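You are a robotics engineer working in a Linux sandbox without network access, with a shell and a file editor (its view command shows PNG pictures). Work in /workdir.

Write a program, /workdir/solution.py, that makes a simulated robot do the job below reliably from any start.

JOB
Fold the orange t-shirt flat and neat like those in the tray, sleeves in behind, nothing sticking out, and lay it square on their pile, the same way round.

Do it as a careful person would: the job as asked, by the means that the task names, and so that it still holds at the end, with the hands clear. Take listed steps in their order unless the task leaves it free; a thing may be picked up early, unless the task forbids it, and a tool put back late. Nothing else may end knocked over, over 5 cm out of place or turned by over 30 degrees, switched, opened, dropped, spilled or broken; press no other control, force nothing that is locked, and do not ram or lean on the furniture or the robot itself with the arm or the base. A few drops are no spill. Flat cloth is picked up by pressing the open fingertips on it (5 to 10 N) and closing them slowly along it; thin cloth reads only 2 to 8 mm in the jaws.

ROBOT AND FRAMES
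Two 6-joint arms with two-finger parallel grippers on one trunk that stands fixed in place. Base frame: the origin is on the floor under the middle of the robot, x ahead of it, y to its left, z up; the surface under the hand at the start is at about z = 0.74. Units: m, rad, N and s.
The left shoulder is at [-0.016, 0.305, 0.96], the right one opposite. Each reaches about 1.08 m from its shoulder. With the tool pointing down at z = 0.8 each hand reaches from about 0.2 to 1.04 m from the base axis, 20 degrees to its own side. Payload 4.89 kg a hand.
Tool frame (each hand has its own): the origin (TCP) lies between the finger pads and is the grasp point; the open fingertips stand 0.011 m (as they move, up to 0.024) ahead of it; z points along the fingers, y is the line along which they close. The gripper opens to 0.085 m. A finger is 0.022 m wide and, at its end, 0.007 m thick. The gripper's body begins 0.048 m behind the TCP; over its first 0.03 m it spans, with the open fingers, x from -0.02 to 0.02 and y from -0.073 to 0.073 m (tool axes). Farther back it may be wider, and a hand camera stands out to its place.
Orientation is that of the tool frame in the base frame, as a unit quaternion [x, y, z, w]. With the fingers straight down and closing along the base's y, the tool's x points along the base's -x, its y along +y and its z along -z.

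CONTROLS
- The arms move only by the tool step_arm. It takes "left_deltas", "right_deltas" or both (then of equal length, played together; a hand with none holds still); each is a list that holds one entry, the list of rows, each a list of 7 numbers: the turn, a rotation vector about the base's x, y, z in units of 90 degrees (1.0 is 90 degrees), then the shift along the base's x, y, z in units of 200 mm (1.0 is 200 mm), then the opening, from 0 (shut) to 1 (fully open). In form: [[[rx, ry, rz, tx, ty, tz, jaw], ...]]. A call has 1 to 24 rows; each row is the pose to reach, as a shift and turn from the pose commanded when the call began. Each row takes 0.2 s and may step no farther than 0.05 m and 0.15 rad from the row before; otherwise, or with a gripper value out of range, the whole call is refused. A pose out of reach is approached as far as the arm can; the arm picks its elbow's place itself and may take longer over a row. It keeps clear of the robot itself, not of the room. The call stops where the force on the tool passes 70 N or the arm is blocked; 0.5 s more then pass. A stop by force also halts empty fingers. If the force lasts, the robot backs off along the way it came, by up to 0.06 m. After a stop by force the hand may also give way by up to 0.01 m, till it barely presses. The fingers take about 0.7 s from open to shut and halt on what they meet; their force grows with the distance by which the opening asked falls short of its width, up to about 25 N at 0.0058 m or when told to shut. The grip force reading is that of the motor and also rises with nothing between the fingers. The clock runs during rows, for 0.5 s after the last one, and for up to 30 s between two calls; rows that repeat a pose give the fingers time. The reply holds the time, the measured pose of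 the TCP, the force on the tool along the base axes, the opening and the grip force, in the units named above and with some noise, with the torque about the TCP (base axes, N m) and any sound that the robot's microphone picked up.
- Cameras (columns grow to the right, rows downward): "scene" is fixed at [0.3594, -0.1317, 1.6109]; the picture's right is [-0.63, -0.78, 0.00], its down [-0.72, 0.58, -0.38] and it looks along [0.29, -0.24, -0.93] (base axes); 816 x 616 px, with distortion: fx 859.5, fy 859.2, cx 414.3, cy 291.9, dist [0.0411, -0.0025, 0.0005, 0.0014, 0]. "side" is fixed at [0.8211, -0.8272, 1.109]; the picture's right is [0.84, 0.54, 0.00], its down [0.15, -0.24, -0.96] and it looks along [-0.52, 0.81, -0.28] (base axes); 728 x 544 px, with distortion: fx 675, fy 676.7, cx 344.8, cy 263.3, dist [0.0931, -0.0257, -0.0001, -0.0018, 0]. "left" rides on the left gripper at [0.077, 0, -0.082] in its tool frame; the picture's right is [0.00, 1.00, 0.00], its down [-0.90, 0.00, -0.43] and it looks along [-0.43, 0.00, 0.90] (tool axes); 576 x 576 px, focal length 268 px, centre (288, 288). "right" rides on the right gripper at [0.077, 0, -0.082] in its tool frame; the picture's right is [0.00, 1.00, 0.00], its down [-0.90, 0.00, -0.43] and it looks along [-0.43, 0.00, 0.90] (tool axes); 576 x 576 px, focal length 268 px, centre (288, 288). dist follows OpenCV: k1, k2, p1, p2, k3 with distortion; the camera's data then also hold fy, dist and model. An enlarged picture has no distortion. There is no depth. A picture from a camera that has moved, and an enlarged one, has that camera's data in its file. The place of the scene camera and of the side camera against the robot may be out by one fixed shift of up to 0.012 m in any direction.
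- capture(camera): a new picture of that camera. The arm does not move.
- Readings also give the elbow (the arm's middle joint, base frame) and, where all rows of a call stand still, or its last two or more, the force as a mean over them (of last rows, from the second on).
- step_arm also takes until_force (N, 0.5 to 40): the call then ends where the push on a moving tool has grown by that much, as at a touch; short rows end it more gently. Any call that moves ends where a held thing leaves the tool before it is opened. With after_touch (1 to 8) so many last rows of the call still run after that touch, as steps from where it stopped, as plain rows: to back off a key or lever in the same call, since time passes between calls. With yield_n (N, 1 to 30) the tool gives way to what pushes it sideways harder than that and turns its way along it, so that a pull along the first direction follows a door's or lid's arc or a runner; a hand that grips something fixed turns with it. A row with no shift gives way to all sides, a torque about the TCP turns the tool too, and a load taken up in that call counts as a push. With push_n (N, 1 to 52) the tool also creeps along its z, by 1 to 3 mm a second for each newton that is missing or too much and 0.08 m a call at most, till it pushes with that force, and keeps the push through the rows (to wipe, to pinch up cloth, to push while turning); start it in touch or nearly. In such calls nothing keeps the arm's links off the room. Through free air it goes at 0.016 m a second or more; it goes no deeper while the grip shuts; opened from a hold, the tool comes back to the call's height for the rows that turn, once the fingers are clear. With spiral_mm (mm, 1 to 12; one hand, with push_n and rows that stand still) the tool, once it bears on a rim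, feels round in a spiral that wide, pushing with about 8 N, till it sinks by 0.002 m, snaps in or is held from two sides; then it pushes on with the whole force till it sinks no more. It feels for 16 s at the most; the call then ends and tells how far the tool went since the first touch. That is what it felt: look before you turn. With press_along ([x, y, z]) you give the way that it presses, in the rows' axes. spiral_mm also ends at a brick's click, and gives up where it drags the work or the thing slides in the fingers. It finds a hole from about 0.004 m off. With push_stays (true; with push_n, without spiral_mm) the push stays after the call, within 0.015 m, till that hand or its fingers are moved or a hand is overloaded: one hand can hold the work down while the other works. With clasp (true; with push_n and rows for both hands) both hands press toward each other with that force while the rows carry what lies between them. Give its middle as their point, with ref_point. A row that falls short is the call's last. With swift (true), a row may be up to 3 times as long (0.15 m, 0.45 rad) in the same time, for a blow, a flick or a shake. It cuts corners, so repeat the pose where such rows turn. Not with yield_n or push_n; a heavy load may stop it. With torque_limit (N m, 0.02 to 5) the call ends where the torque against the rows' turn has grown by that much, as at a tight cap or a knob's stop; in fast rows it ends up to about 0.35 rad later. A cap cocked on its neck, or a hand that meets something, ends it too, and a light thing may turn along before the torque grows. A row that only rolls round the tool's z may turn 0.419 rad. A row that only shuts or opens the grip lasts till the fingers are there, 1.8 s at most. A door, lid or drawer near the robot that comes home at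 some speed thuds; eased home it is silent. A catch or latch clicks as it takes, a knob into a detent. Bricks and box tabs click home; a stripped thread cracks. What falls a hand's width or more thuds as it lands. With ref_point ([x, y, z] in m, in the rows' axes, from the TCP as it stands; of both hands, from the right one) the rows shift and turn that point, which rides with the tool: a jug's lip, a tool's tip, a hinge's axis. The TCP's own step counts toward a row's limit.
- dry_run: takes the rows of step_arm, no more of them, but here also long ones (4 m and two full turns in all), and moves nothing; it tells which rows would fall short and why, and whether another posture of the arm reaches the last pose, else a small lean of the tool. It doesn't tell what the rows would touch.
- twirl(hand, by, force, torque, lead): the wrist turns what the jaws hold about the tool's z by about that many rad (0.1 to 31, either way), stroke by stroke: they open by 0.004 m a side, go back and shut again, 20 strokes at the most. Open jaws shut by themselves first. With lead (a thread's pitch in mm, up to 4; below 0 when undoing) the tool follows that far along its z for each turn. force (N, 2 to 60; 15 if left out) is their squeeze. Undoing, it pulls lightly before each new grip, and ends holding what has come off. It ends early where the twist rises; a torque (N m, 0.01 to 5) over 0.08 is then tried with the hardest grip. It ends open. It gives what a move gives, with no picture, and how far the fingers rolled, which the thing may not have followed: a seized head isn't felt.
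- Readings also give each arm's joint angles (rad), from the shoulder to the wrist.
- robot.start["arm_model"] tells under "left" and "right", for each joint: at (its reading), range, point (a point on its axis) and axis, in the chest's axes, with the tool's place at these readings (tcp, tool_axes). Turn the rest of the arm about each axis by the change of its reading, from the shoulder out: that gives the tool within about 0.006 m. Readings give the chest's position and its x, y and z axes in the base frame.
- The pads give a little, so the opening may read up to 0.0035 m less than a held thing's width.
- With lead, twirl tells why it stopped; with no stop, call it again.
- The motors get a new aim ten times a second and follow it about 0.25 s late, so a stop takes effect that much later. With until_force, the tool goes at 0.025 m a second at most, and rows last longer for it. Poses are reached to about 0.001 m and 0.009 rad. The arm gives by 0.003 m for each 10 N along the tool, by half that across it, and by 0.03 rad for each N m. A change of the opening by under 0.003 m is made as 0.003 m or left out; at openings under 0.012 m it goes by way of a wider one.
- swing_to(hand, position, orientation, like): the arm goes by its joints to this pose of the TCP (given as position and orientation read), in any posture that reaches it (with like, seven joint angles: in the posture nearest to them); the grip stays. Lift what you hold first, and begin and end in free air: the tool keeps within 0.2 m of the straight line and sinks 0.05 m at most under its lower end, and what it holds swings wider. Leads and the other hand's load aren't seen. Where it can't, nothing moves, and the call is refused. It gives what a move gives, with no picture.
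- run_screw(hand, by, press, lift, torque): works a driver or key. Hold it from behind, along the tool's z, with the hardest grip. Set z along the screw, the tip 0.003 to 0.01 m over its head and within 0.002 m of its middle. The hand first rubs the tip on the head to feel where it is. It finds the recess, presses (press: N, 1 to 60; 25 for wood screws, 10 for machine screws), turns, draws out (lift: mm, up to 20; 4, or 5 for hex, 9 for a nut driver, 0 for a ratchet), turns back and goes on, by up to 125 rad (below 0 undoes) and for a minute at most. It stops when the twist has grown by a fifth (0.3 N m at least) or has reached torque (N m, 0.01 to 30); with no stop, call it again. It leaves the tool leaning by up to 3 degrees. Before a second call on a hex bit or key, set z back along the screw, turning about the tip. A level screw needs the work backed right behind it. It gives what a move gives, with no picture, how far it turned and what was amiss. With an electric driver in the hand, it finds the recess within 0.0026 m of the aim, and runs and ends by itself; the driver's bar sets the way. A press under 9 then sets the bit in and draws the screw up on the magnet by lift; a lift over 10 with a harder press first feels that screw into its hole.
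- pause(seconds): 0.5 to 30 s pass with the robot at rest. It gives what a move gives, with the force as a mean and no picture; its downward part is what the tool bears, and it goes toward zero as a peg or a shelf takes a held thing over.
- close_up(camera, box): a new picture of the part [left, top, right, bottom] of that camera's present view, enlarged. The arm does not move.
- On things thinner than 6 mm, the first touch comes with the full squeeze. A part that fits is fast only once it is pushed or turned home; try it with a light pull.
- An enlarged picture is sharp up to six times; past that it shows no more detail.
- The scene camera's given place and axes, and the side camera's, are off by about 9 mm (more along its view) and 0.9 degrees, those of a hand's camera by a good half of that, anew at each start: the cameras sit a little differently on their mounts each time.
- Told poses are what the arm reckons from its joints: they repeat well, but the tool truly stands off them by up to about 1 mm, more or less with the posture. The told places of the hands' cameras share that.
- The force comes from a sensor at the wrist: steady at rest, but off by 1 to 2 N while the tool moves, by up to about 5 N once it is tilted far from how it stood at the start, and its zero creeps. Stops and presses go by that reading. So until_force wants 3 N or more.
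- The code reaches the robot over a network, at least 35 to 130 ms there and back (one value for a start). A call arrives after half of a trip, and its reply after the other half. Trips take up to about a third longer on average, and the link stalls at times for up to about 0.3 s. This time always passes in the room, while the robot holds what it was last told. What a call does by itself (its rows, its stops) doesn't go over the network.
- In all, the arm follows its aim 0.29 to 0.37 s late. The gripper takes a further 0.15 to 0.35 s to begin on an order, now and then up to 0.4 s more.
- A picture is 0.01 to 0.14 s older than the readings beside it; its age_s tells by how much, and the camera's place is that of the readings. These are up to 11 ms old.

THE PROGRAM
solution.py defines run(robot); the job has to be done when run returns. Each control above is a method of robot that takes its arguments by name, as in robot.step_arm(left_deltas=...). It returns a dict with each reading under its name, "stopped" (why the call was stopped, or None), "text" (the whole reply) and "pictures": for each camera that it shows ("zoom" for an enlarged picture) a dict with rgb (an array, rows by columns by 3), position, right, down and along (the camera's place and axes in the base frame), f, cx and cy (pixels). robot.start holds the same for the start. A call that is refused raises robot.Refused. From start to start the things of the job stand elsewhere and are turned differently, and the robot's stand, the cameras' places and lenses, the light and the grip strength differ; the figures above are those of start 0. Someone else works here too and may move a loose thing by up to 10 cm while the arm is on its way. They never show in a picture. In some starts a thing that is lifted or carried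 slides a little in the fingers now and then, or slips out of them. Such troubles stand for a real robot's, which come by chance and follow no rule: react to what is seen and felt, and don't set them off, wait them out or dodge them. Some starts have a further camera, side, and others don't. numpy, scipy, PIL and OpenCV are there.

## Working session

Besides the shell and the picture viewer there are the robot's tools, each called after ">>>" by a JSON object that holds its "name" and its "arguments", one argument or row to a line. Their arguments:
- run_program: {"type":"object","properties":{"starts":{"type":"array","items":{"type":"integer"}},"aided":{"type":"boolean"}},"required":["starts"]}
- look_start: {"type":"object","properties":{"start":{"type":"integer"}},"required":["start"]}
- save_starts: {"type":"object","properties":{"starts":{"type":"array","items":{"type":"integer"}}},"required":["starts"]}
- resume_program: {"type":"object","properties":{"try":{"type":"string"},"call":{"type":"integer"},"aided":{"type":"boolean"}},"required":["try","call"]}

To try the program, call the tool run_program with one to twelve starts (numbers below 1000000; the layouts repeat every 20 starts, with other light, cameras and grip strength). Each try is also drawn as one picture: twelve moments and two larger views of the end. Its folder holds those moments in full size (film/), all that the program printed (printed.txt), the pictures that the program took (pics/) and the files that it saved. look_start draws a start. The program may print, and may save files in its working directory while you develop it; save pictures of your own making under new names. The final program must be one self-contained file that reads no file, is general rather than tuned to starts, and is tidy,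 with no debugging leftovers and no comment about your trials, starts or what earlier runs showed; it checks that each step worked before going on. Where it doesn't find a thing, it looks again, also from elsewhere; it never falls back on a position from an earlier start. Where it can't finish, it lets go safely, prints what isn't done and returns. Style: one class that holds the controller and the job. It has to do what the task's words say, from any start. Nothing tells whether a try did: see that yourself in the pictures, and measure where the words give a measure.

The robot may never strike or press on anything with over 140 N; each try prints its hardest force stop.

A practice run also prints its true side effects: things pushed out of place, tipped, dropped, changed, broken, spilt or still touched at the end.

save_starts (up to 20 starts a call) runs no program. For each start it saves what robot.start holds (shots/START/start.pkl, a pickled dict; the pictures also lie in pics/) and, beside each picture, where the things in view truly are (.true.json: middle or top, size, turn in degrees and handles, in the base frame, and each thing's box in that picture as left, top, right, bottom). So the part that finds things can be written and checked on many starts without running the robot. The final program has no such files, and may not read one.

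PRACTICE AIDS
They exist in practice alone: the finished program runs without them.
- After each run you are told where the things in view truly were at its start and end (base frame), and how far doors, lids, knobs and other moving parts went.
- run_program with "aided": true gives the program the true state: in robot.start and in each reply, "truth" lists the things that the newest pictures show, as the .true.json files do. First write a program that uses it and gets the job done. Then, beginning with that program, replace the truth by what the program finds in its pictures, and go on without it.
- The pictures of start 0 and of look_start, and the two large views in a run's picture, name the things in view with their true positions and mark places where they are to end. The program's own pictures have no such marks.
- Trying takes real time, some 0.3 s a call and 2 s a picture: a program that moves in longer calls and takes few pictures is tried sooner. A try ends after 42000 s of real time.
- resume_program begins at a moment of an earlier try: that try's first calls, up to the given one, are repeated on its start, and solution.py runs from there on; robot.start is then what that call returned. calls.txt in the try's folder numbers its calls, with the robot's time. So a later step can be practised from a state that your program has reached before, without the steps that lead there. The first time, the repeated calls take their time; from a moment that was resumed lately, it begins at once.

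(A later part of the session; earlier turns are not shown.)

```bash
cd /workdir && cat src/b_motion.py
```

```text
class ShirtFolder:
    """The controller and the job.

    A spot is a hand's pose: fingertips at xy and h over the table, turned by yaw, the wrist leaning
    along lean, opened to jaw.  A station gives a spot, or changes to it, for one hand or both.
    A step that goes wrong raises RuntimeError; the job then goes on from a new look.
    """

    def __init__(self, robot):
        self.robot = robot
        self.reading = start = robot.start
        self.table = 0.74
        self.shoulder = {hand: np.add(start["chest position"], start["arm_model"][hand]["point"][0]) for hand in HANDS}
        self.sent = {hand: self.measured(hand) for hand in HANDS}
        self.at = {hand: self.spot_of(hand) for hand in HANDS}
        self.middle = (self.at["left"]["xy"] + self.at["right"]["xy"]) / 2 + (0.15, -0.1)
        self.mount = np.zeros(6)             # correction of the right camera's turn and place
        self.tint = None                     # the table's colour
        self.edge = self.room = None         # maps of the distance from the table's edge and from other things
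        self.tray = self.tray_size = None    # the tray's frame and size
        self.tray_home = None                # where the tray belongs, while it is slid in
        self.tub = self.tub_size = None      # the tub's frame and size
        self.tub_home = None                 # where the tub belongs, while it is slid aside
        self.pile = self.pile_size = None    # the pile's frame within the tray's, and its size
        self.pile_top = 0.04
        self.plans = {}                      # the lays worth trying, by the grips held, the sense and whether they end face up
        self.history = []                    # how the shirt has been held so far
        self.ends = []                       # where the hands last laid it down
        self.in_half = False                 # whether that was by its waist

    # ------------------------------------------------------------------ a model of the arms

    def reach(self, hand, xy, h):
        """The arm's bearing, and the outward tilt that the hand needs (below 0: has to spare)."""
        away = np.asarray(xy) - self.shoulder[hand][:2]
        distance = np.maximum(length_of(away), SIDE_STEP + 0.01)
        out, up = np.sqrt(distance ** 2 - SIDE_STEP ** 2), self.table + h - self.shoulder[hand][2]
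        span, hand_span = np.hypot(out, up), np.hypot(WRIST, HAND)
        cosine = (span ** 2 + hand_span ** 2 - STRETCHED ** 2) / (2 * span * hand_span)
        tilt = np.arctan2(out, -up) - np.arccos(np.clip(cosine, -1, 1)) - np.arctan2(WRIST, HAND)
        return bearing(away) - INWARD[hand] * np.arcsin(SIDE_STEP / distance), tilt

    def spare(self, hand, xy, h):
        """How far a place lies inside an arm's reach."""
        distance = length_of(np.asarray(xy) - self.shoulder[hand][:2])
        return np.minimum(TOO_FAR - np.hypot(distance, self.table + h - self.shoulder[hand][2]), distance - TOO_NEAR)

    def tool_axes(self, hand, spot):
        """The tool's x and z at a spot, leaning no more and no less than the arm's reach allows."""
        pan, tilt = self.reach(hand, spot["xy"], spot["h"])
        outward = np.sum(spot["lean"] * heading(pan), -1)
        least = np.minimum(0.0, (TOO_NEAR - length_of(spot["xy"] - self.shoulder[hand][:2])) / HAND)
        allowed = np.minimum(np.maximum(outward, least), -tilt - 0.2 * length_of(spot["lean"]))
        lean = spot["lean"] + heading(pan) * (allowed - outward)[..., None]
        angle, side = length_of(lean), heading(bearing(lean))
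        back = -heading(np.clip(spot["yaw"], pan - TWIST, pan + TWIST))
        part = np.sum(back * side, -1)
        return (joined(back + side * (part * (np.cos(angle) - 1))[..., None], -part * np.sin(angle)),
                joined(-side * np.sin(angle)[..., None], -np.cos(angle)))

    def tool_pose(self, hand, spot):
        x, z = self.tool_axes(hand, spot)
        return joined(spot["xy"], self.table + spot["h"]) - FINGERTIP * z, Rotation.from_matrix(np.column_stack([x, np.cross(z, x), z]))

    def balls(self, hand, spot):
        """The arm at a spot as a chain of balls: their middles and radii.  The last two are the camera, with the hand either way round."""
        x, z = self.tool_axes(hand, spot)
        tip, shoulder = joined(spot["xy"], self.table + spot["h"]), self.shoulder[hand]
        wrist = tip - HAND * z
        pan = self.reach(hand, wrist[..., :2], 0.0)[0]
        out, side = joined(heading(pan), 0.0), joined(heading(pan + QUARTER), 0.0)
        link, offset, y = np.cross(side, z), INWARD[hand] * SIDE_STEP * side, np.cross(z, x)
        link /= length_of(link)[..., None]
        knee = wrist + WRIST * link
        arm = knee - offset - shoulder
        span = np.minimum(length_of(arm), UPPER_ARM + FOREARM)
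        rise = np.arctan2(arm[..., 2], np.sum(arm * out, -1)) + np.arccos(
            np.clip((span ** 2 + UPPER_ARM ** 2 - FOREARM ** 2) / (2 * span * UPPER_ARM), -1, 1))
        upper = UPPER_ARM * joined(np.cos(rise)[..., None] * heading(pan), np.sin(rise))
        elbow, bar = shoulder + upper, tip - 0.088 * z
        links = [(shoulder + 0.3 * offset, shoulder + offset + 0.1 * upper, 0.095, 2),
                 (shoulder + offset + 0.33 * upper, elbow + offset - 0.33 * upper, 0.056, 3),
                 (elbow + 0.65 * offset - 0.02 * upper, elbow + 1.2 * offset - 0.07 * upper, 0.088, 2),
                 (0.77 * elbow + 0.23 * (knee - offset), knee - offset, 0.048, 6), (knee - offset, knee + 0.015 * link, 0.053, 3),
                 (wrist + 0.05 * link, wrist - 0.03 * z, 0.043, 2), (wrist + 0.02 * z, tip - 0.12 * z, 0.045, 3),
                 (bar - 0.047 * y, bar + 0.047 * y, 0.033, 2), (tip - 0.03 * z, tip, 0.03, 1),
                 (tip - 0.114 * z + 0.08 * x, tip - 0.114 * z - 0.08 * x, 0.028, 2)]
        return (np.concatenate([np.linspace(a, b, count, axis=-2, dtype=np.float32) for a, b, _, count in links], -2),
                np.concatenate([[radius] * count for _, _, radius, count in links], dtype=np.float32))

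    @staticmethod
    def gaps(first, second, radii):
        """The least room between each ball of one arm and each of the other, along paths that run along the first axis."""
        second = np.swapaxes(second, -1, -2)
        squares = np.sum(first ** 2, -1, keepdims=True) + np.sum(second ** 2, -2, keepdims=True) - 2 * first @ second
        return np.sqrt(abs(squares).min(0)) - radii - radii[:, None] - ARM_GAP

    def tray_gap(self, points, tray):
        return box_gap(points, tray, self.tray_size)

    @staticmethod
    def path_of(spots, parts):
        """The way through some spots, as one spot that holds arrays."""
        shape = max((np.shape(spot["xy"]) for spot in spots), key=len)
        return {key: refined(np.array([np.broadcast_to(spot[key], size) for spot in spots], float), parts)
                for key, size in (("xy", shape), ("lean", shape), ("h", shape[:-1]), ("yaw", shape[:-1]))}

    def rehearse(self, stations, tray, parts=1):
        """The least room (m) that stations leave the arms, and by how much to turn each hand for that.

        The hands come to them from above, and may work either way round.  The spots may hold arrays, to try many plans at once.
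        """
        if stations[0][min(stations[0])]["h"] < TRANSIT:
            stations = [{hand: dict(spot, h=TRANSIT) for hand, spot in stations[0].items()}] + stations
        ways, chains = [], []
        for hand in stations[0]:
            path = self.path_of([station[hand] for station in stations], parts)
            twist = path["yaw"] - self.reach(hand, path["xy"], 0.0)[0]
            mean = (twist.max(0) + twist.min(0)) / 2
            turns = [wrap(mean, np.pi) - mean, wrap(wrap(mean, np.pi) + np.pi) - mean]
            path["yaw"] = path["yaw"] + turns[0]
            middles, radii = self.balls(hand, path)
            chains.append(middles)
            xy, height = middles[..., :2], middles[..., 2] - self.table
            free = np.hypot(np.maximum(sampled(self.room, xy), 0), np.maximum(height - 0.09, 0))
            if tray is not None:
                free = np.minimum(free, np.hypot(np.maximum(self.tray_gap(xy, tray), 0), np.maximum(height - 0.03, 0)))
            free[..., -2:] = np.minimum(free, height)[..., -2:]
            tilt = np.arccos(-self.tool_axes(hand, path)[1][..., 2])
            room = np.minimum(self.spare(hand, path["xy"], path["h"]), 0.1 * (0.62 + 10 * np.maximum(path["h"], 0) - tilt))
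            ways.append([(np.min([room, (free - radii)[..., used].min(-1), 0.1 * (TWIST + 0.1 - abs(twist + turn))], axis=(0, 1)), turn, used)
                         for turn, used in zip(turns, (np.delete(np.arange(len(radii)), unused) for unused in (-1, -2)))])
        gaps = self.gaps(chains[0], chains[-1], radii) + (0.0 if len(chains) == 2 else np.inf)
        rooms, turns = [], []
        for way in itertools.product(*ways):
            room = np.min([gaps[..., way[0][2][:, None], way[-1][2]].min((-2, -1))] + [one[0] for one in way], axis=0)
            rooms.append(np.minimum(room, 0.035) - 0.002 * sum(abs(wrap(one[1])) > 1 for one in way))
            turns.append([one[1] for one in way])
        return np.max(rooms, axis=0), dict(zip(stations[0], np.choose(np.argmax(rooms, axis=0), turns)))

    def prepared(self, stations, tray):
        """Stations with each hand the better way round."""
        room, turns = self.rehearse(stations, tray, 3)
        if room < -0.012:
            raise RuntimeError("the arms have no room for the next move")
        return self.turned(stations, turns)

    @staticmethod
    def turned(stations, turns):
        return [{hand: dict(spot, yaw=spot["yaw"] + turns[hand]) for hand, spot in station.items()} for station in stations]

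    # ------------------------------------------------------------------ moving

    def measured(self, hand):
        return np.array(self.reading[hand + "_position"]), Rotation.from_quat(self.reading[hand + "_orientation"])

    def spot_of(self, hand):
        """The spot where the readings put a hand."""
        (position, turn), width = self.measured(hand), self.reading[hand + "_width"]
        x, _, z = turn.as_matrix().T
        tip, upright = position + FINGERTIP * z, x + z * x[2] / (1 - z[2])
        pan = self.reach(hand, tip[:2], 0.0)[0]
        return dict(xy=tip[:2], h=tip[2] - self.table, yaw=pan + wrap(bearing(-upright) - pan),
                    lean=heading(bearing(-z)) * np.arccos(min(1.0, -z[2])), jaw=min(1.0, width / 0.085) * (width > 0.02))

    def play(self, rows, **options):
        """Send rows of (position, turn, jaw) for one hand or both; returns why they were stopped, if they were."""
        for first in range(0, len(next(iter(rows.values()))), 24):
            part = {hand: poses[first:first + 24] for hand, poses in rows.items()}
            deltas = {hand + "_deltas": [[[*((turn * self.sent[hand][1].inv()).as_rotvec() / QUARTER).tolist(),
                                           *((position - self.sent[hand][0]) / 0.2).tolist(), float(jaw)]
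                                          for position, turn, jaw in poses]] for hand, poses in part.items()}
            try:
                self.reading = self.robot.step_arm(**deltas, **options)
            except self.robot.Refused as refusal:
                raise RuntimeError("a move was refused: %s" % refusal)
            stopped = self.reading["stopped"]
            miss = max(length_of(poses[-1][0] - self.measured(hand)[0]) for hand, poses in part.items())
            if miss > 0.008 and not stopped and any("out of reach" in key for key in self.reading):
                raise RuntimeError("an arm fell short of its aim")
            for hand, poses in part.items():
                self.sent[hand], self.at[hand]["jaw"] = poses[-1][:2], poses[-1][2]
                if stopped or "push_n" in options or miss > 0.008:
                    self.sent[hand], spot = self.measured(hand), self.spot_of(hand)
                    self.at[hand].update(xy=spot["xy"], h=spot["h"])
            if stopped:
                return stopped
        return None

    def move(self, stations, **options):
        """Go through stations.  Their spots may also give a speed and a least number of rows."""
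        rows = {hand: [] for hand in stations[0]}
        pose = {hand: self.sent[hand] for hand in rows}
        for station in stations:
            pace = next(iter(station.values()))
            step, twist = 0.2 * pace.get("speed", 0.5), 0.135
            if step > 0.049:
                options["swift"], twist = True, min(3.5 * step, 0.4)
            lines = {}
            for hand, changes in station.items():
                old = self.at[hand]
                self.at[hand] = new = {key: np.asarray(changes.get(key, old[key]), float) for key in old}
                spots = [{key: old[key] + s * (new[key] - old[key]) for key in old} for s in np.linspace(0, 1, 17)]
                lines[hand] = [(*pose[hand], old["jaw"])] + [(*self.tool_pose(hand, s), s["jaw"]) for s in spots[1:]]
                pose[hand] = lines[hand][-1][:2]
            effort = np.max([[max(length_of(b[0] - a[0]) / step, (b[1] * a[1].inv()).magnitude() / twist, 1e-3)
                              for a, b in zip(line, line[1:])] for line in lines.values()], axis=0)
            effort = np.append(0, np.cumsum(effort))
            count = max(pace.get("rows", 1), int(np.ceil(effort[-1])))
            for s in np.interp(np.arange(1, count + 1) / count * effort[-1], effort, np.arange(17)):
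                i = min(int(s), 15)
                for hand, line in lines.items():
                    (p, r, j), (q, t, k) = line[i:i + 2]
                    turn = Rotation.from_rotvec((t * r.inv()).as_rotvec() * (s - i)) * r
                    rows[hand].append((p + (s - i) * (q - p), turn, np.clip(j + (s - i) * (k - j), 0, 1)))
        stopped = self.play(rows, **options)
        if stopped and "until_force" not in options:
            raise RuntimeError("a move was stopped: " + stopped)
        return stopped

    def go(self, hand, *spots, **options):
        return self.move([{hand: spot} for spot in spots], **options)

    def travel(self, hand, spot, *further):
        """Go to a spot, over all that is on the table and round the other arm, and on through further spots."""
        start = dict(self.at[hand], h=max(self.at[hand]["h"], TRANSIT))
        via = {key: (start[key] + np.asarray(spot[key])) / 2 for key in start}
        detours = grid(*[np.arange(-3, 4) * 0.1] * 2, (-0.15, 0, 0.15, 0.3))
        detours = detours[via["h"] + detours[:, 2] > TRANSIT - 0.01]
        path = self.path_of([start, dict(via, xy=via["xy"] + detours[:, :2], h=via["h"] + detours[:, 2]), spot], 7)
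        (mine, radii), (other, _) = self.balls(hand, path), self.balls(OTHER[hand], self.at[OTHER[hand]])
        room = self.gaps(mine[None, ..., :-1, :], other[:-1], radii[:-1]).min((-2, -1))
        strain = lack(room, 0.04) + 3 * lack(room, 0.01) + lack(self.spare(hand, path["xy"], path["h"]), -0.02)
        detour = detours[np.argmin(length_of(detours) + 20 * strain.sum(0))]
        first = [dict(h=TRANSIT, speed=0.24)] if self.at[hand]["h"] < TRANSIT - 0.01 else []
        if detour.any():
            first.append(dict(via, xy=via["xy"] + detour[:2], h=via["h"] + detour[2], speed=0.5))
        self.go(hand, *first, spot, *further)

    def park(self, hand="left"):
        """Take a hand out of the other one's way."""
        xy = self.shoulder[hand][:2] + ((0.42, 0.0) if hand == "left" else (0.38, -0.28))
        if length_of(self.at[hand]["xy"] - xy) > 0.01:
            self.travel(hand, dict(xy=xy, h=0.4, yaw=-0.3, jaw=1, lean=(0, 0), speed=0.6))

    def levelled(self, hand, spot):
        """A spot that leans, where the arm's reach calls for it, only in the way that keeps both fingertips level."""
        pan, tilt = self.reach(hand, spot["xy"], 0.0)
        share = np.cos(spot["yaw"] - pan)
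        lean = -np.sign(share) * np.minimum(1.3, (tilt + 0.02) / np.maximum(abs(share) - 0.2, 0.05))
        return dict(spot, lean=np.where((tilt > -0.02)[..., None], heading(spot["yaw"]) * lean[..., None], spot["lean"]))

    def spot_for(self, hand, grip):
        """The spot for a grip (x, y, closing), with the fingers closing as nearly that way as the arm's reach allows."""
        pan, tilt = self.reach(hand, grip[..., :2], 0.0)
        twist = wrap(grip[..., 2] - QUARTER - pan, np.pi)
        yaw = pan + np.where(tilt > -0.02, np.clip(twist, -0.35, 0.35), twist)
        return self.levelled(hand, dict(xy=grip[..., :2], h=0.0, yaw=yaw, jaw=0.45, lean=np.zeros(2)))

    def pinch(self, spots, view=None, least=0.001):
        """Press the open fingertips on the cloth, close them, and check that they hold at least so much of it."""
        for hand in sorted(spots, reverse=True):
            self.travel(hand, dict(spots[hand], h=spots[hand]["h"] + TRANSIT, speed=0.5))
            if hand == "right" and view:
                self.confirm(view, spots[hand]["xy"])
        self.move([{hand: dict(h=spot["h"] + 0.11, speed=0.2) for hand, spot in spots.items()}])
        self.move([{hand: dict(h=spot["h"] + 0.003 + 0.011 * length_of(spot["lean"]), speed=0.1) for hand, spot in spots.items()}],
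                  until_force=6)
        if max(self.at[hand]["h"] - spot["h"] for hand, spot in spots.items()) > 0.05:
            raise RuntimeError("something is in the way of the hands")
        jaws = [1, 1, 1, 1, 0.85, 0.7, 0.55, 0.4, 0.2, 0, 0]
        for _ in range(3):
            rows = {hand: [(self.sent[hand][0] + joined(0.0012 * (i % 2) * heading(spot["yaw"]), 0.0), self.sent[hand][1], spot["jaw"] * jaw)
                           for i, jaw in enumerate(jaws)] for hand, spot in spots.items()}
            if not self.play(rows, push_n=8, press_along=[0, 0, -1]):
                break
            jaws = [0, 0]
        self.check_hold(spots, least)

    def check_hold(self, hands, least=0.001):
        for hand in hands:
            if self.reading[hand + "_width"] < least:
                raise RuntimeError("the %s hand holds too little cloth" % hand)

    def release(self, hands):
        """Open the hands where they are and lift them off the cloth."""
        self.move([{hand: dict(jaw=0.45, h=max(self.at[hand]["h"] + rise, least), rows=rows, speed=0.24) for hand in hands}
                   for rise, least, rows in ((0.004, 0, 3), (0.008, 0, 2), (0.02, TRANSIT, 1))])

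    def touch(self, xy):
        """Feel how high something is with the right hand's shut fingertips."""
        self.travel("right", dict(xy=xy, h=TRANSIT, yaw=0, jaw=0, lean=(0, 0)), dict(h=0.11, speed=0.24))
        if self.go("right", dict(h=-0.03, speed=0.1), until_force=4):
            first = float(self.at["right"]["h"])
            self.go("right", dict(h=first + 0.008, speed=0.1))
            if self.go("right", dict(h=first - 0.012, speed=0.015), until_force=3):
                height = float(self.at["right"]["h"])
                self.go("right", dict(h=TRANSIT, speed=0.24), dict(jaw=1.0))
                return height
        raise RuntimeError("nothing was felt under the hand")
```

```bash
cd /workdir && cat src/e_fold.py
```

```text
    # ------------------------------------------------------------------ folding in half

    @staticmethod
    def extent(local, axis, at):
        """From where to where the cloth reaches along one axis of a frame, at a place on the other."""
        band = local[abs(local[:, 1 - axis] - at) < 0.004, axis]
        return np.array([band.min(), band.max()]) if len(band) else np.zeros(2)

    def cloth_within(self, view, frame, length):
        """The cloth's points in a frame, with those of a body so long that would hang over the table's edge."""
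        body = grid(np.arange(0, length, CELL), np.arange(-0.168, 0.169, CELL))
        return np.vstack([within(frame, view["points"]), body[sampled(self.edge, placed(frame, body)) < 0.004]])

    def waist_grips(self, view):
        """The grips for folding the shirt in half, by name and side; none unless it lies face up and is flat there."""
        frame = self.print_frame(view, view["cloth"])
        if frame is None:
            return {}
        skew = wrap(view["frame"][2] - frame[2])
        frame = shifted(shifted(frame, EMBLEM, 0, 0.6 * skew * (abs(skew) < 0.1)), -EMBLEM)
        local = self.cloth_within(view, frame, 0.43)
        sides = np.array([self.extent(local, 1, u) * (-1, 1) for u in (0.1, 0.13, 0.16, 0.19, 0.22)])
        ends = np.array([self.extent(local, 0, v) for v in (-0.11, 0, 0.11)])
        if sides.min() < 0.152 or sides[:3].max() > 0.2 or ends[:, 0].max() > 0.055 or ends[:, 1].min() < 0.35:
            return {}
        along, across, _ = GRIPS["waist"]
        return {("waist", side): (shifted(frame, along, side * min(across + 0.005, edge - 0.024)), 0.0)
                for side, edge in zip((-1, 1), sides[2:].min(0))}

    def half_places(self, sense):
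        """The frames to end a lay by the waist in, so that the halved shirt can be lifted onto the pile, and their costs."""
        berth = self.plan_berth()
        cloth = mirrored([(-0.02, 0.06), (-0.02, 0.172), (0.04, 0.2), (0.13, 0.205), (0.22, 0.17), (0.22, 0.06), (0.1, 0.06)])[:, ::-1]
        ends, costs = self.lay_places(2 * GRIPS["waist"][1] + 0.015, 0.245, cloth, sense, [self.tray, (self.tray + berth) / 2, berth])
        halves = shifted(ends, 0, sense * 0.02, -sense * QUARTER)
        room = self.side_room(placed(ends[:, None], cloth * (1, -sense)), berth, halves)
        return ends, np.where(room > 0, costs + 30 * lack(room, 0.025), np.inf)

    def side_room(self, cloth, berth, half, *shape):
        """The room (m) for taking a halved shirt, which covers some points, to the pile in the tray at a berth."""
        stations = self.side_stations(berth, half, *shape)
        return np.min([self.rehearse(stations, None, 2)[0] + 0.008, self.tray_gap(cloth, berth).min(-1) + 0.012,
                       *(sampled(self.edge, spot["xy"]) - 0.018 for spot in stations[0].values())], axis=0)

    def halved(self, view):
        """For a shirt that lies neatly in half: the frame at its fold, how far its shoulder is from that, and its length.  Else None."""
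        frame = self.print_frame(view, view["cloth"])
        if frame is None:
            return None
        local, across = within(frame, view["points"]), np.arange(-0.12, 0.13, 0.02)
        fold = np.array([self.extent(local, 0, v)[0] for v in across])
        slope, middle = np.polyfit(across, fold, 1)
        half = shifted(shifted(frame, EMBLEM + 0.04, 0, -slope), middle - EMBLEM - 0.04)
        local = self.cloth_within(view, half, 0.235)
        length = max(self.extent(local, 0, v)[1] for v in across[1:-1])
        crooked = abs(slope) > 0.1 or np.std(fold - slope * across) > 0.005 or abs(middle - HALF_FOLD) > 0.016
        if crooked or not 0.22 < length < 0.262 or min(self.extent(local, 1, 0.03) * (-1, 1)) < 0.145:
            return None
        return half, SHOULDER - middle, length

    # ------------------------------------------------------------------ the tub

    def tub_way(self, goal):
        """The frames that the tub passes on its way to a goal, keeping to the far side of the table, and the spots that hold it there."""
        corner = joined(np.maximum(self.tub[:2], goal[..., :2]), np.where(goal[..., 1] < self.tub[1], goal[..., 2], self.tub[2]))
        frames = refined(np.array(np.broadcast_arrays(self.tub, corner, goal)), 6)
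        return frames, placed(frames, (0.002 - self.tub_size[0] / 2, -0.05))

    def slide_tub(self, goal):
        """Take the tub by its near wall and slide it until it stands at a goal."""
        for _ in range(4):
            self.find_tub()
            if length_of(goal[:2] - self.tub[:2]) < 0.015 and abs(goal[2] - self.tub[2]) < 0.1:
                return
            spots = [dict(xy=xy, yaw=frame[2] + QUARTER, lean=np.zeros(2), speed=0.15) for frame, xy in zip(*self.tub_way(goal))]
            self.travel("right", dict(spots[0], h=TRANSIT, jaw=0.8, speed=0.5))
            if self.go("right", dict(h=TUB_RIM - 0.035, speed=0.1), until_force=6):
                continue
            self.go("right", dict(jaw=0))
            if self.reading["right_width"] > 0.0005:
                self.go("right", *spots[6::2])
                self.tub = goal
            self.release(["right"])
        raise RuntimeError("the tub could not be slid into place")

    def clear_tub(self):
        """Slide the tub as far to the right as it goes, behind the tray, to free the middle of the table."""
        cloth = self.survey()
        if self.tub is None:
            return True
        self.find_tub()
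        others = [patch for patch in patches(self.room < -0.01) if cv2.pointPolygonTest(patch, cells(self.tub[:2]), False) < 0]
        goals = joined(self.tub[:2] + grid(np.arange(0, 0.2, 0.01), np.arange(0, -1.0, -0.03)), 0.0)
        frames, grips = self.tub_way(goals)
        things = points_of(rim_of(cloth | filled(others) | self.tray_mask(0.04)))[::8]
        cost = goals[:, 1] + 5 * lack(box_gap(things, frames[..., None, :], self.tub_size).min((0, 2)), 0.05)
        cost += 30 * lack(sampled(self.edge, frames[..., :2]), min(0.14, sampled(self.edge, self.tub[:2]) - 0.01)).max(0)
        cost += 20 * lack(0.05, self.reach("right", grips[6:], TUB_RIM)[1]).max(0)
        if goals[cost.argmin(), 1] < self.tray[1] + 0.2 and self.reach("right", grips[0, 0], TUB_RIM)[1] < 0.15:
            if self.tub_home is None:
                self.tub_home = self.tub
            self.slide_tub(goals[cost.argmin()])
        return True

    def return_tub(self):
        if self.tub_home is not None:
            self.survey()
            self.slide_tub(self.tub_home)
        return True

    # ------------------------------------------------------------------ the tray

    def plan_berth(self, cloth=None):
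        """Where to slide the tray so that both hands can work over the pile: clear of some cloth, or no farther than need be."""
        home = self.tray if self.tray_home is None else self.tray_home
        distance, turn, slant = grid(np.arange(0, 0.6, 0.015), np.arange(-4, 2) * 0.12, (-0.08, 0, 0.08)).T
        trays = joined(home[:2] + distance[:, None] * heading(home[2] + QUARTER + turn / 2 + slant), home[2] + turn)
        corners = placed(trays[:, None], rectangle(self.tray_size))
        sides = placed(trays[:, None], [(0, side * (self.tray_size[1] / 2 + 0.04)) for side in (1, -1)])
        swept = np.linspace(placed(home, rectangle(self.tray_size)), corners, 5)[1:]
        free = np.min([sampled(self.room, swept).min((0, 2)) - 0.01, sampled(self.room, sides).min(1) - 0.06, distance - 0.8 * abs(turn),
                       sampled(self.edge, trays[:, :2]) - min(0.13, sampled(self.edge, home[:2]) - 0.02),
                       self.spare("right", sides, 0.0).min(1) + 0.02], axis=0)
        trays, corners = trays[free >= 0], corners[free >= 0]
        if not len(trays):
            raise RuntimeError("the tray has no room to slide")
        room = self.rehearse(self.side_stations(trays), None, 3)[0]
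        cost = corners[:, :, 1].max(1) + 12 * lack(room, 0.01)
        if cloth is not None:
            gaps = [self.tray_gap(cloth[::20], on_the_way[:, None]).min(1) for on_the_way in (trays, (trays + home) / 2)]
            cost += 8 * lack(room, 0.03) + 20 * lack(np.minimum(*gaps), 0.012)
        return trays[cost.argmin()]

    def slide_tray(self, goal):
        """Push the tray with two fingertips until it stands at a goal."""
        for _ in range(4):
            self.find_tray()
            miss, turn = goal[:2] - self.tray[:2], wrap(goal[2] - self.tray[2])
            side = int(np.round(wrap(bearing(miss) - self.tray[2] - turn / 2) / QUARTER))
            if length_of(miss) < (0.012 if side % 2 else 0.025):
                break
            turn = np.clip(turn, *np.array([-1, 1]) * length_of(miss) / 0.7)
            way, behind = self.tray[2] + side * QUARTER, self.tray_size[side % 2] / 2 + 0.011
            course = way + turn / 2 + np.clip(wrap(bearing(miss) - way - turn / 2), -0.15, 0.15)

            def pushing(share, back, h, speed):
                xy = self.tray[:2] + share * (miss @ heading(course)) * heading(course - (1 - share) * turn / 2)
                yaw = way + share * turn
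                return {"right": dict(xy=xy - (behind + back) * heading(yaw), h=h, yaw=yaw, jaw=1.0, lean=np.zeros(2), speed=speed)}

            stations = [pushing(0, 0.025, TRANSIT, 0.5), pushing(0, 0.025, 0.1, 0.24), pushing(0, 0.025, -0.008, 0.1), pushing(0, -0.005, -0.008, 0.06)]
            stations += [pushing(share, 0, -0.008, 0.1) for share in (0.25, 0.5, 0.75, 1)] + [pushing(1, 0.015, -0.008, 0.1), pushing(1, 0.015, TRANSIT, 0.24)]
            room, turns = self.rehearse(stations, None)
            if room < -0.025:
                break
            stations = self.turned(stations, turns)
            self.travel("right", *(station["right"] for station in stations[:2]))
            if self.move(stations[2:3], until_force=6) and self.at["right"]["h"] > -0.002:
                continue
            self.move(stations[3:])
            self.tray = joined(self.tray[:2] + (miss @ heading(course)) * heading(course), self.tray[2] + turn)
        if length_of(goal[:2] - self.tray[:2]) > 0.04:
            raise RuntimeError("the tray could not be slid into place")

    def return_tray(self):
        if self.tray_home is not None:
            self.slide_tray(self.tray_home)
            self.tray_home = None
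        return True

    # ------------------------------------------------------------------ onto the pile

    def side_stations(self, tray, half=None, shoulder=SHOULDER - HALF_FOLD, length=HALF_FOLD):
        """The stations that take a halved shirt by the line of its left side's fold and lay it on the pile.

        The hands pinch it leaning apart and then stand up, which spreads it as it hangs.  The left flap turns
        under as it is lifted.  The right one lands first, and the rest is brought back over it.  Without half,
        the frame at the shirt's fold, only the stations over the pile are given.
        """
        def line(frame, across):
            return between(placed(frame, (shoulder, across)), placed(frame, (0.02, across)))

        hold, top = dict(half=shoulder / 2 - 0.004, splay=0.12, twist=dict.fromkeys(HANDS, 0.0)), self.pile_top
        goal = shifted(shifted(shifted(tray, *self.pile), 0.003, 0.002, 0.03), -length / 2)
        over, end = line(goal, 0.1), line(goal, 0.085)
        stations = [abreast(over, hold, top + 0.39, speed=0.3), abreast(over, hold, top + 0.385, speed=0.2, rows=3)]
        stations += [abreast(line(goal, across), hold, top + h, -lean, speed=speed) for across, h, lean, speed in (
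            (-0.02, 0.3, 0, 0.2), (-0.135, 0.22, 0, 0.2), (-0.097, 0.188, 0, 0.15), (-0.011, 0.111, 0.2, 0.15),
            (0.058, 0.05, 0.4, 0.15), (0.085, 0.022, 0.5, 0.12))] + self.leaving(end, hold, -1, top + 0.022)
        if half is None:
            return stations
        pinch = {hand: self.levelled(hand, abreast(line(half, SIDE_FOLD), dict(hold, half=shoulder / 2 - 0.01, splay=splay), 0.003, jaw=0.5)[hand])
                 for hand, splay in zip(HANDS, (0.45, 0.25))}
        return [pinch, abreast(line(half, SIDE_FOLD - 0.01), hold, 0.08, speed=0.2), abreast(line(half, 0), hold, top + 0.39, speed=0.3),
                abreast((line(half, 0) + over) / 2, hold, top + 0.39, speed=0.3)] + stations

    def can_stack(self, view):
        """Whether the shirt lies neatly in half, where the hands can take it to the pile, and has not slipped them too often."""
        shape = self.halved(view)
        if shape is None or self.history[-4:] == ["side"] * 4:
            return False
        return self.side_room(view["points"], self.plan_berth(view["points"]), *shape) > 0

    def stack(self, view):
        """Slide the tray in, and fold the halved shirt's sides under while laying it on the pile."""
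        tries = self.history[-2:].count("side")
        self.history.append("side")
        self.find_pile()
        berth = self.plan_berth(view["points"])
        if self.tray_home is None:
            self.tray_home = self.tray
        self.slide_tray(berth)
        self.find_pile()
        view = self.look(view["cloth"], 0.42 + 0.05 * tries, 0.006)
        shape = self.halved(view)
        if shape is None:
            raise RuntimeError("the halved shirt has been disturbed")
        stations = self.prepared(self.side_stations(self.tray, *shape), None)
        self.pinch(stations[0], view, 0.003 - 0.0004 * tries)
        self.move(stations[1:5])
        self.check_hold(HANDS)
        self.hanging(0.0)
        self.move(stations[5:])
        self.history.append("stacked")
        self.park()
        self.pat(-0.097, -0.078)

    def pat(self, along, across):
        """Press the shirt on the pile flat at one place."""
        pile = shifted(self.tray, *self.pile)
        self.travel("right", dict(xy=placed(pile, (along, across)), h=TRANSIT, yaw=pile[2], jaw=0, lean=(0, 0)))
        self.go("right", dict(h=self.pile_top + 0.07, speed=0.24), dict(h=self.pile_top + 0.015, speed=0.08), dict(h=TRANSIT, speed=0.15), dict(jaw=1.0))

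    def faults(self):
        """How far the shirt on the pile is off, each as a share of what is allowed: turn, place along and across, overhang, loose ends."""
        view = self.flatten(self.find_tray(), self.pile_top + 0.018)
        pile, cloth = shifted(self.tray, *self.pile), self.pile_in(view)
        shirt = self.print_frame(view, cloth)
        if shirt is None:
            return np.array([np.inf])
        outline = points_of(rim_of(cloth))
        place = within(pile, placed(shirt, (EMBLEM + 0.02, 0)))
        overhang, loose = (box_gap(outline, *box).max() for box in ((pile, self.pile_size), self.box(cloth, pile[2], "shirt")))
        return abs(np.array([wrap(shirt[2] - pile[2]) / 0.14, *(place / 0.025), overhang / 0.035, loose / 0.015]))

    def take_off(self):
        """Lift the shirt off the pile and draw it down on the table."""
        tries = self.history.count("off")
        self.history.append("off")
        xy = placed(shifted(self.tray, *self.pile), 0.07 * heading(0.7 + 2.4 * tries))
        left_end, right_end = self.lane()
        self.take_tip("right", dict(self.spot_for("right", joined(xy, QUARTER)), h=self.pile_top + 0.005), left_end, right_end)
        self.go("right", dict(h=0.55, speed=0.3))
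        self.draw_out("right", left_end, right_end, 0.05)
        self.release(["right"])

    # ------------------------------------------------------------------ the job

    def get_ready(self):
        """Map the table, feel its height and the pile's, true up the camera, and measure the pile."""
        cloth = self.survey()
        spots = points_of((self.edge > 0.08) & (self.room > 0.1) & (depth_in(cloth | self.tray_mask(0.0)) < -0.12))
        if not len(spots):
            raise RuntimeError("no bare table was found")
        self.table += self.touch(spots[np.argmin(lack(self.spare("right", spots, 0.0), 0.2) + 0.1 * length_of(spots - self.middle))])
        self.at = {hand: self.spot_of(hand) for hand in HANDS}
        self.pile_top = self.touch(self.tray[:2])
        self.calibrate()
        self.find_pile()
        self.edge = None
        return True

    def advance(self):
        """Do the step that the shirt's state calls for; True once it lies neatly on the pile."""
        cloth = self.survey()
        if area(cloth) < 0.01 and "side" in self.history:
            self.return_tray()
            if self.history[-1] == "stacked" and self.faults().max() < 1:
                return True
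            self.take_off()
            return False
        view = self.look(cloth)
        self.fit_shirt(view)
        if self.in_half and self.can_stack(view):
            self.stack(view)
        elif self.tray_home is not None:
            self.return_tray()
        elif self.in_half:
            self.open_up(view)
        else:
            self.spread(view)
        return False

    def withdraw(self):
        self.park("right")
        return True

    def let_go(self, order):
        """Leave the hands empty, with the shirt on the table, and the left arm out of the way."""
        self.sent = {hand: self.measured(hand) for hand in HANDS}
        self.at = {hand: self.spot_of(hand) for hand in HANDS}
        shut = sorted((hand for hand in HANDS if self.at[hand]["jaw"] == 0), key=lambda hand: self.reading[hand + "_width"])
        carrying = [hand for hand in shut if self.at[hand]["h"] > 0.07][-1:]
        if len(shut) > len(carrying):
            self.release([hand for hand in shut if hand not in carrying])
        for hand in carrying:
            self.park(OTHER[hand])
            self.draw_out(hand, *self.lane()[::int(INWARD[hand])], 0.06)
            self.release([hand])
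        for hand in order:
            self.park(hand)

    def persist(self, step, tries):
        """Repeat a step, each time with empty hands, until it reports success; False if it never does."""
        troubles = 0
        for _ in range(tries):
            try:
                self.let_go(("right", "left") if troubles in (2, 4) else ("left",))
                if step():
                    return True
                troubles = 0
            except RuntimeError as trouble:
                self.troubled(trouble)
                troubles += 1
                if troubles > 7:
                    break
        return False

    def troubled(self, trouble):
        print("Trying again:", trouble)

    def run(self):
        ready = self.persist(self.get_ready, 4)
        if ready:
            self.persist(self.clear_tub, 3)
        if not (ready and self.persist(self.advance, 60)):
            print("Not done: the shirt does not lie neatly folded on the pile.")
        for step, failure in ((self.return_tray, "the tray is not back in its place"), (self.return_tub, "the tub is not back in its place"),
                              (self.withdraw, "the hands are not withdrawn")):
            if not self.persist(step, 4):
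                print("Not done: %s." % failure)
```

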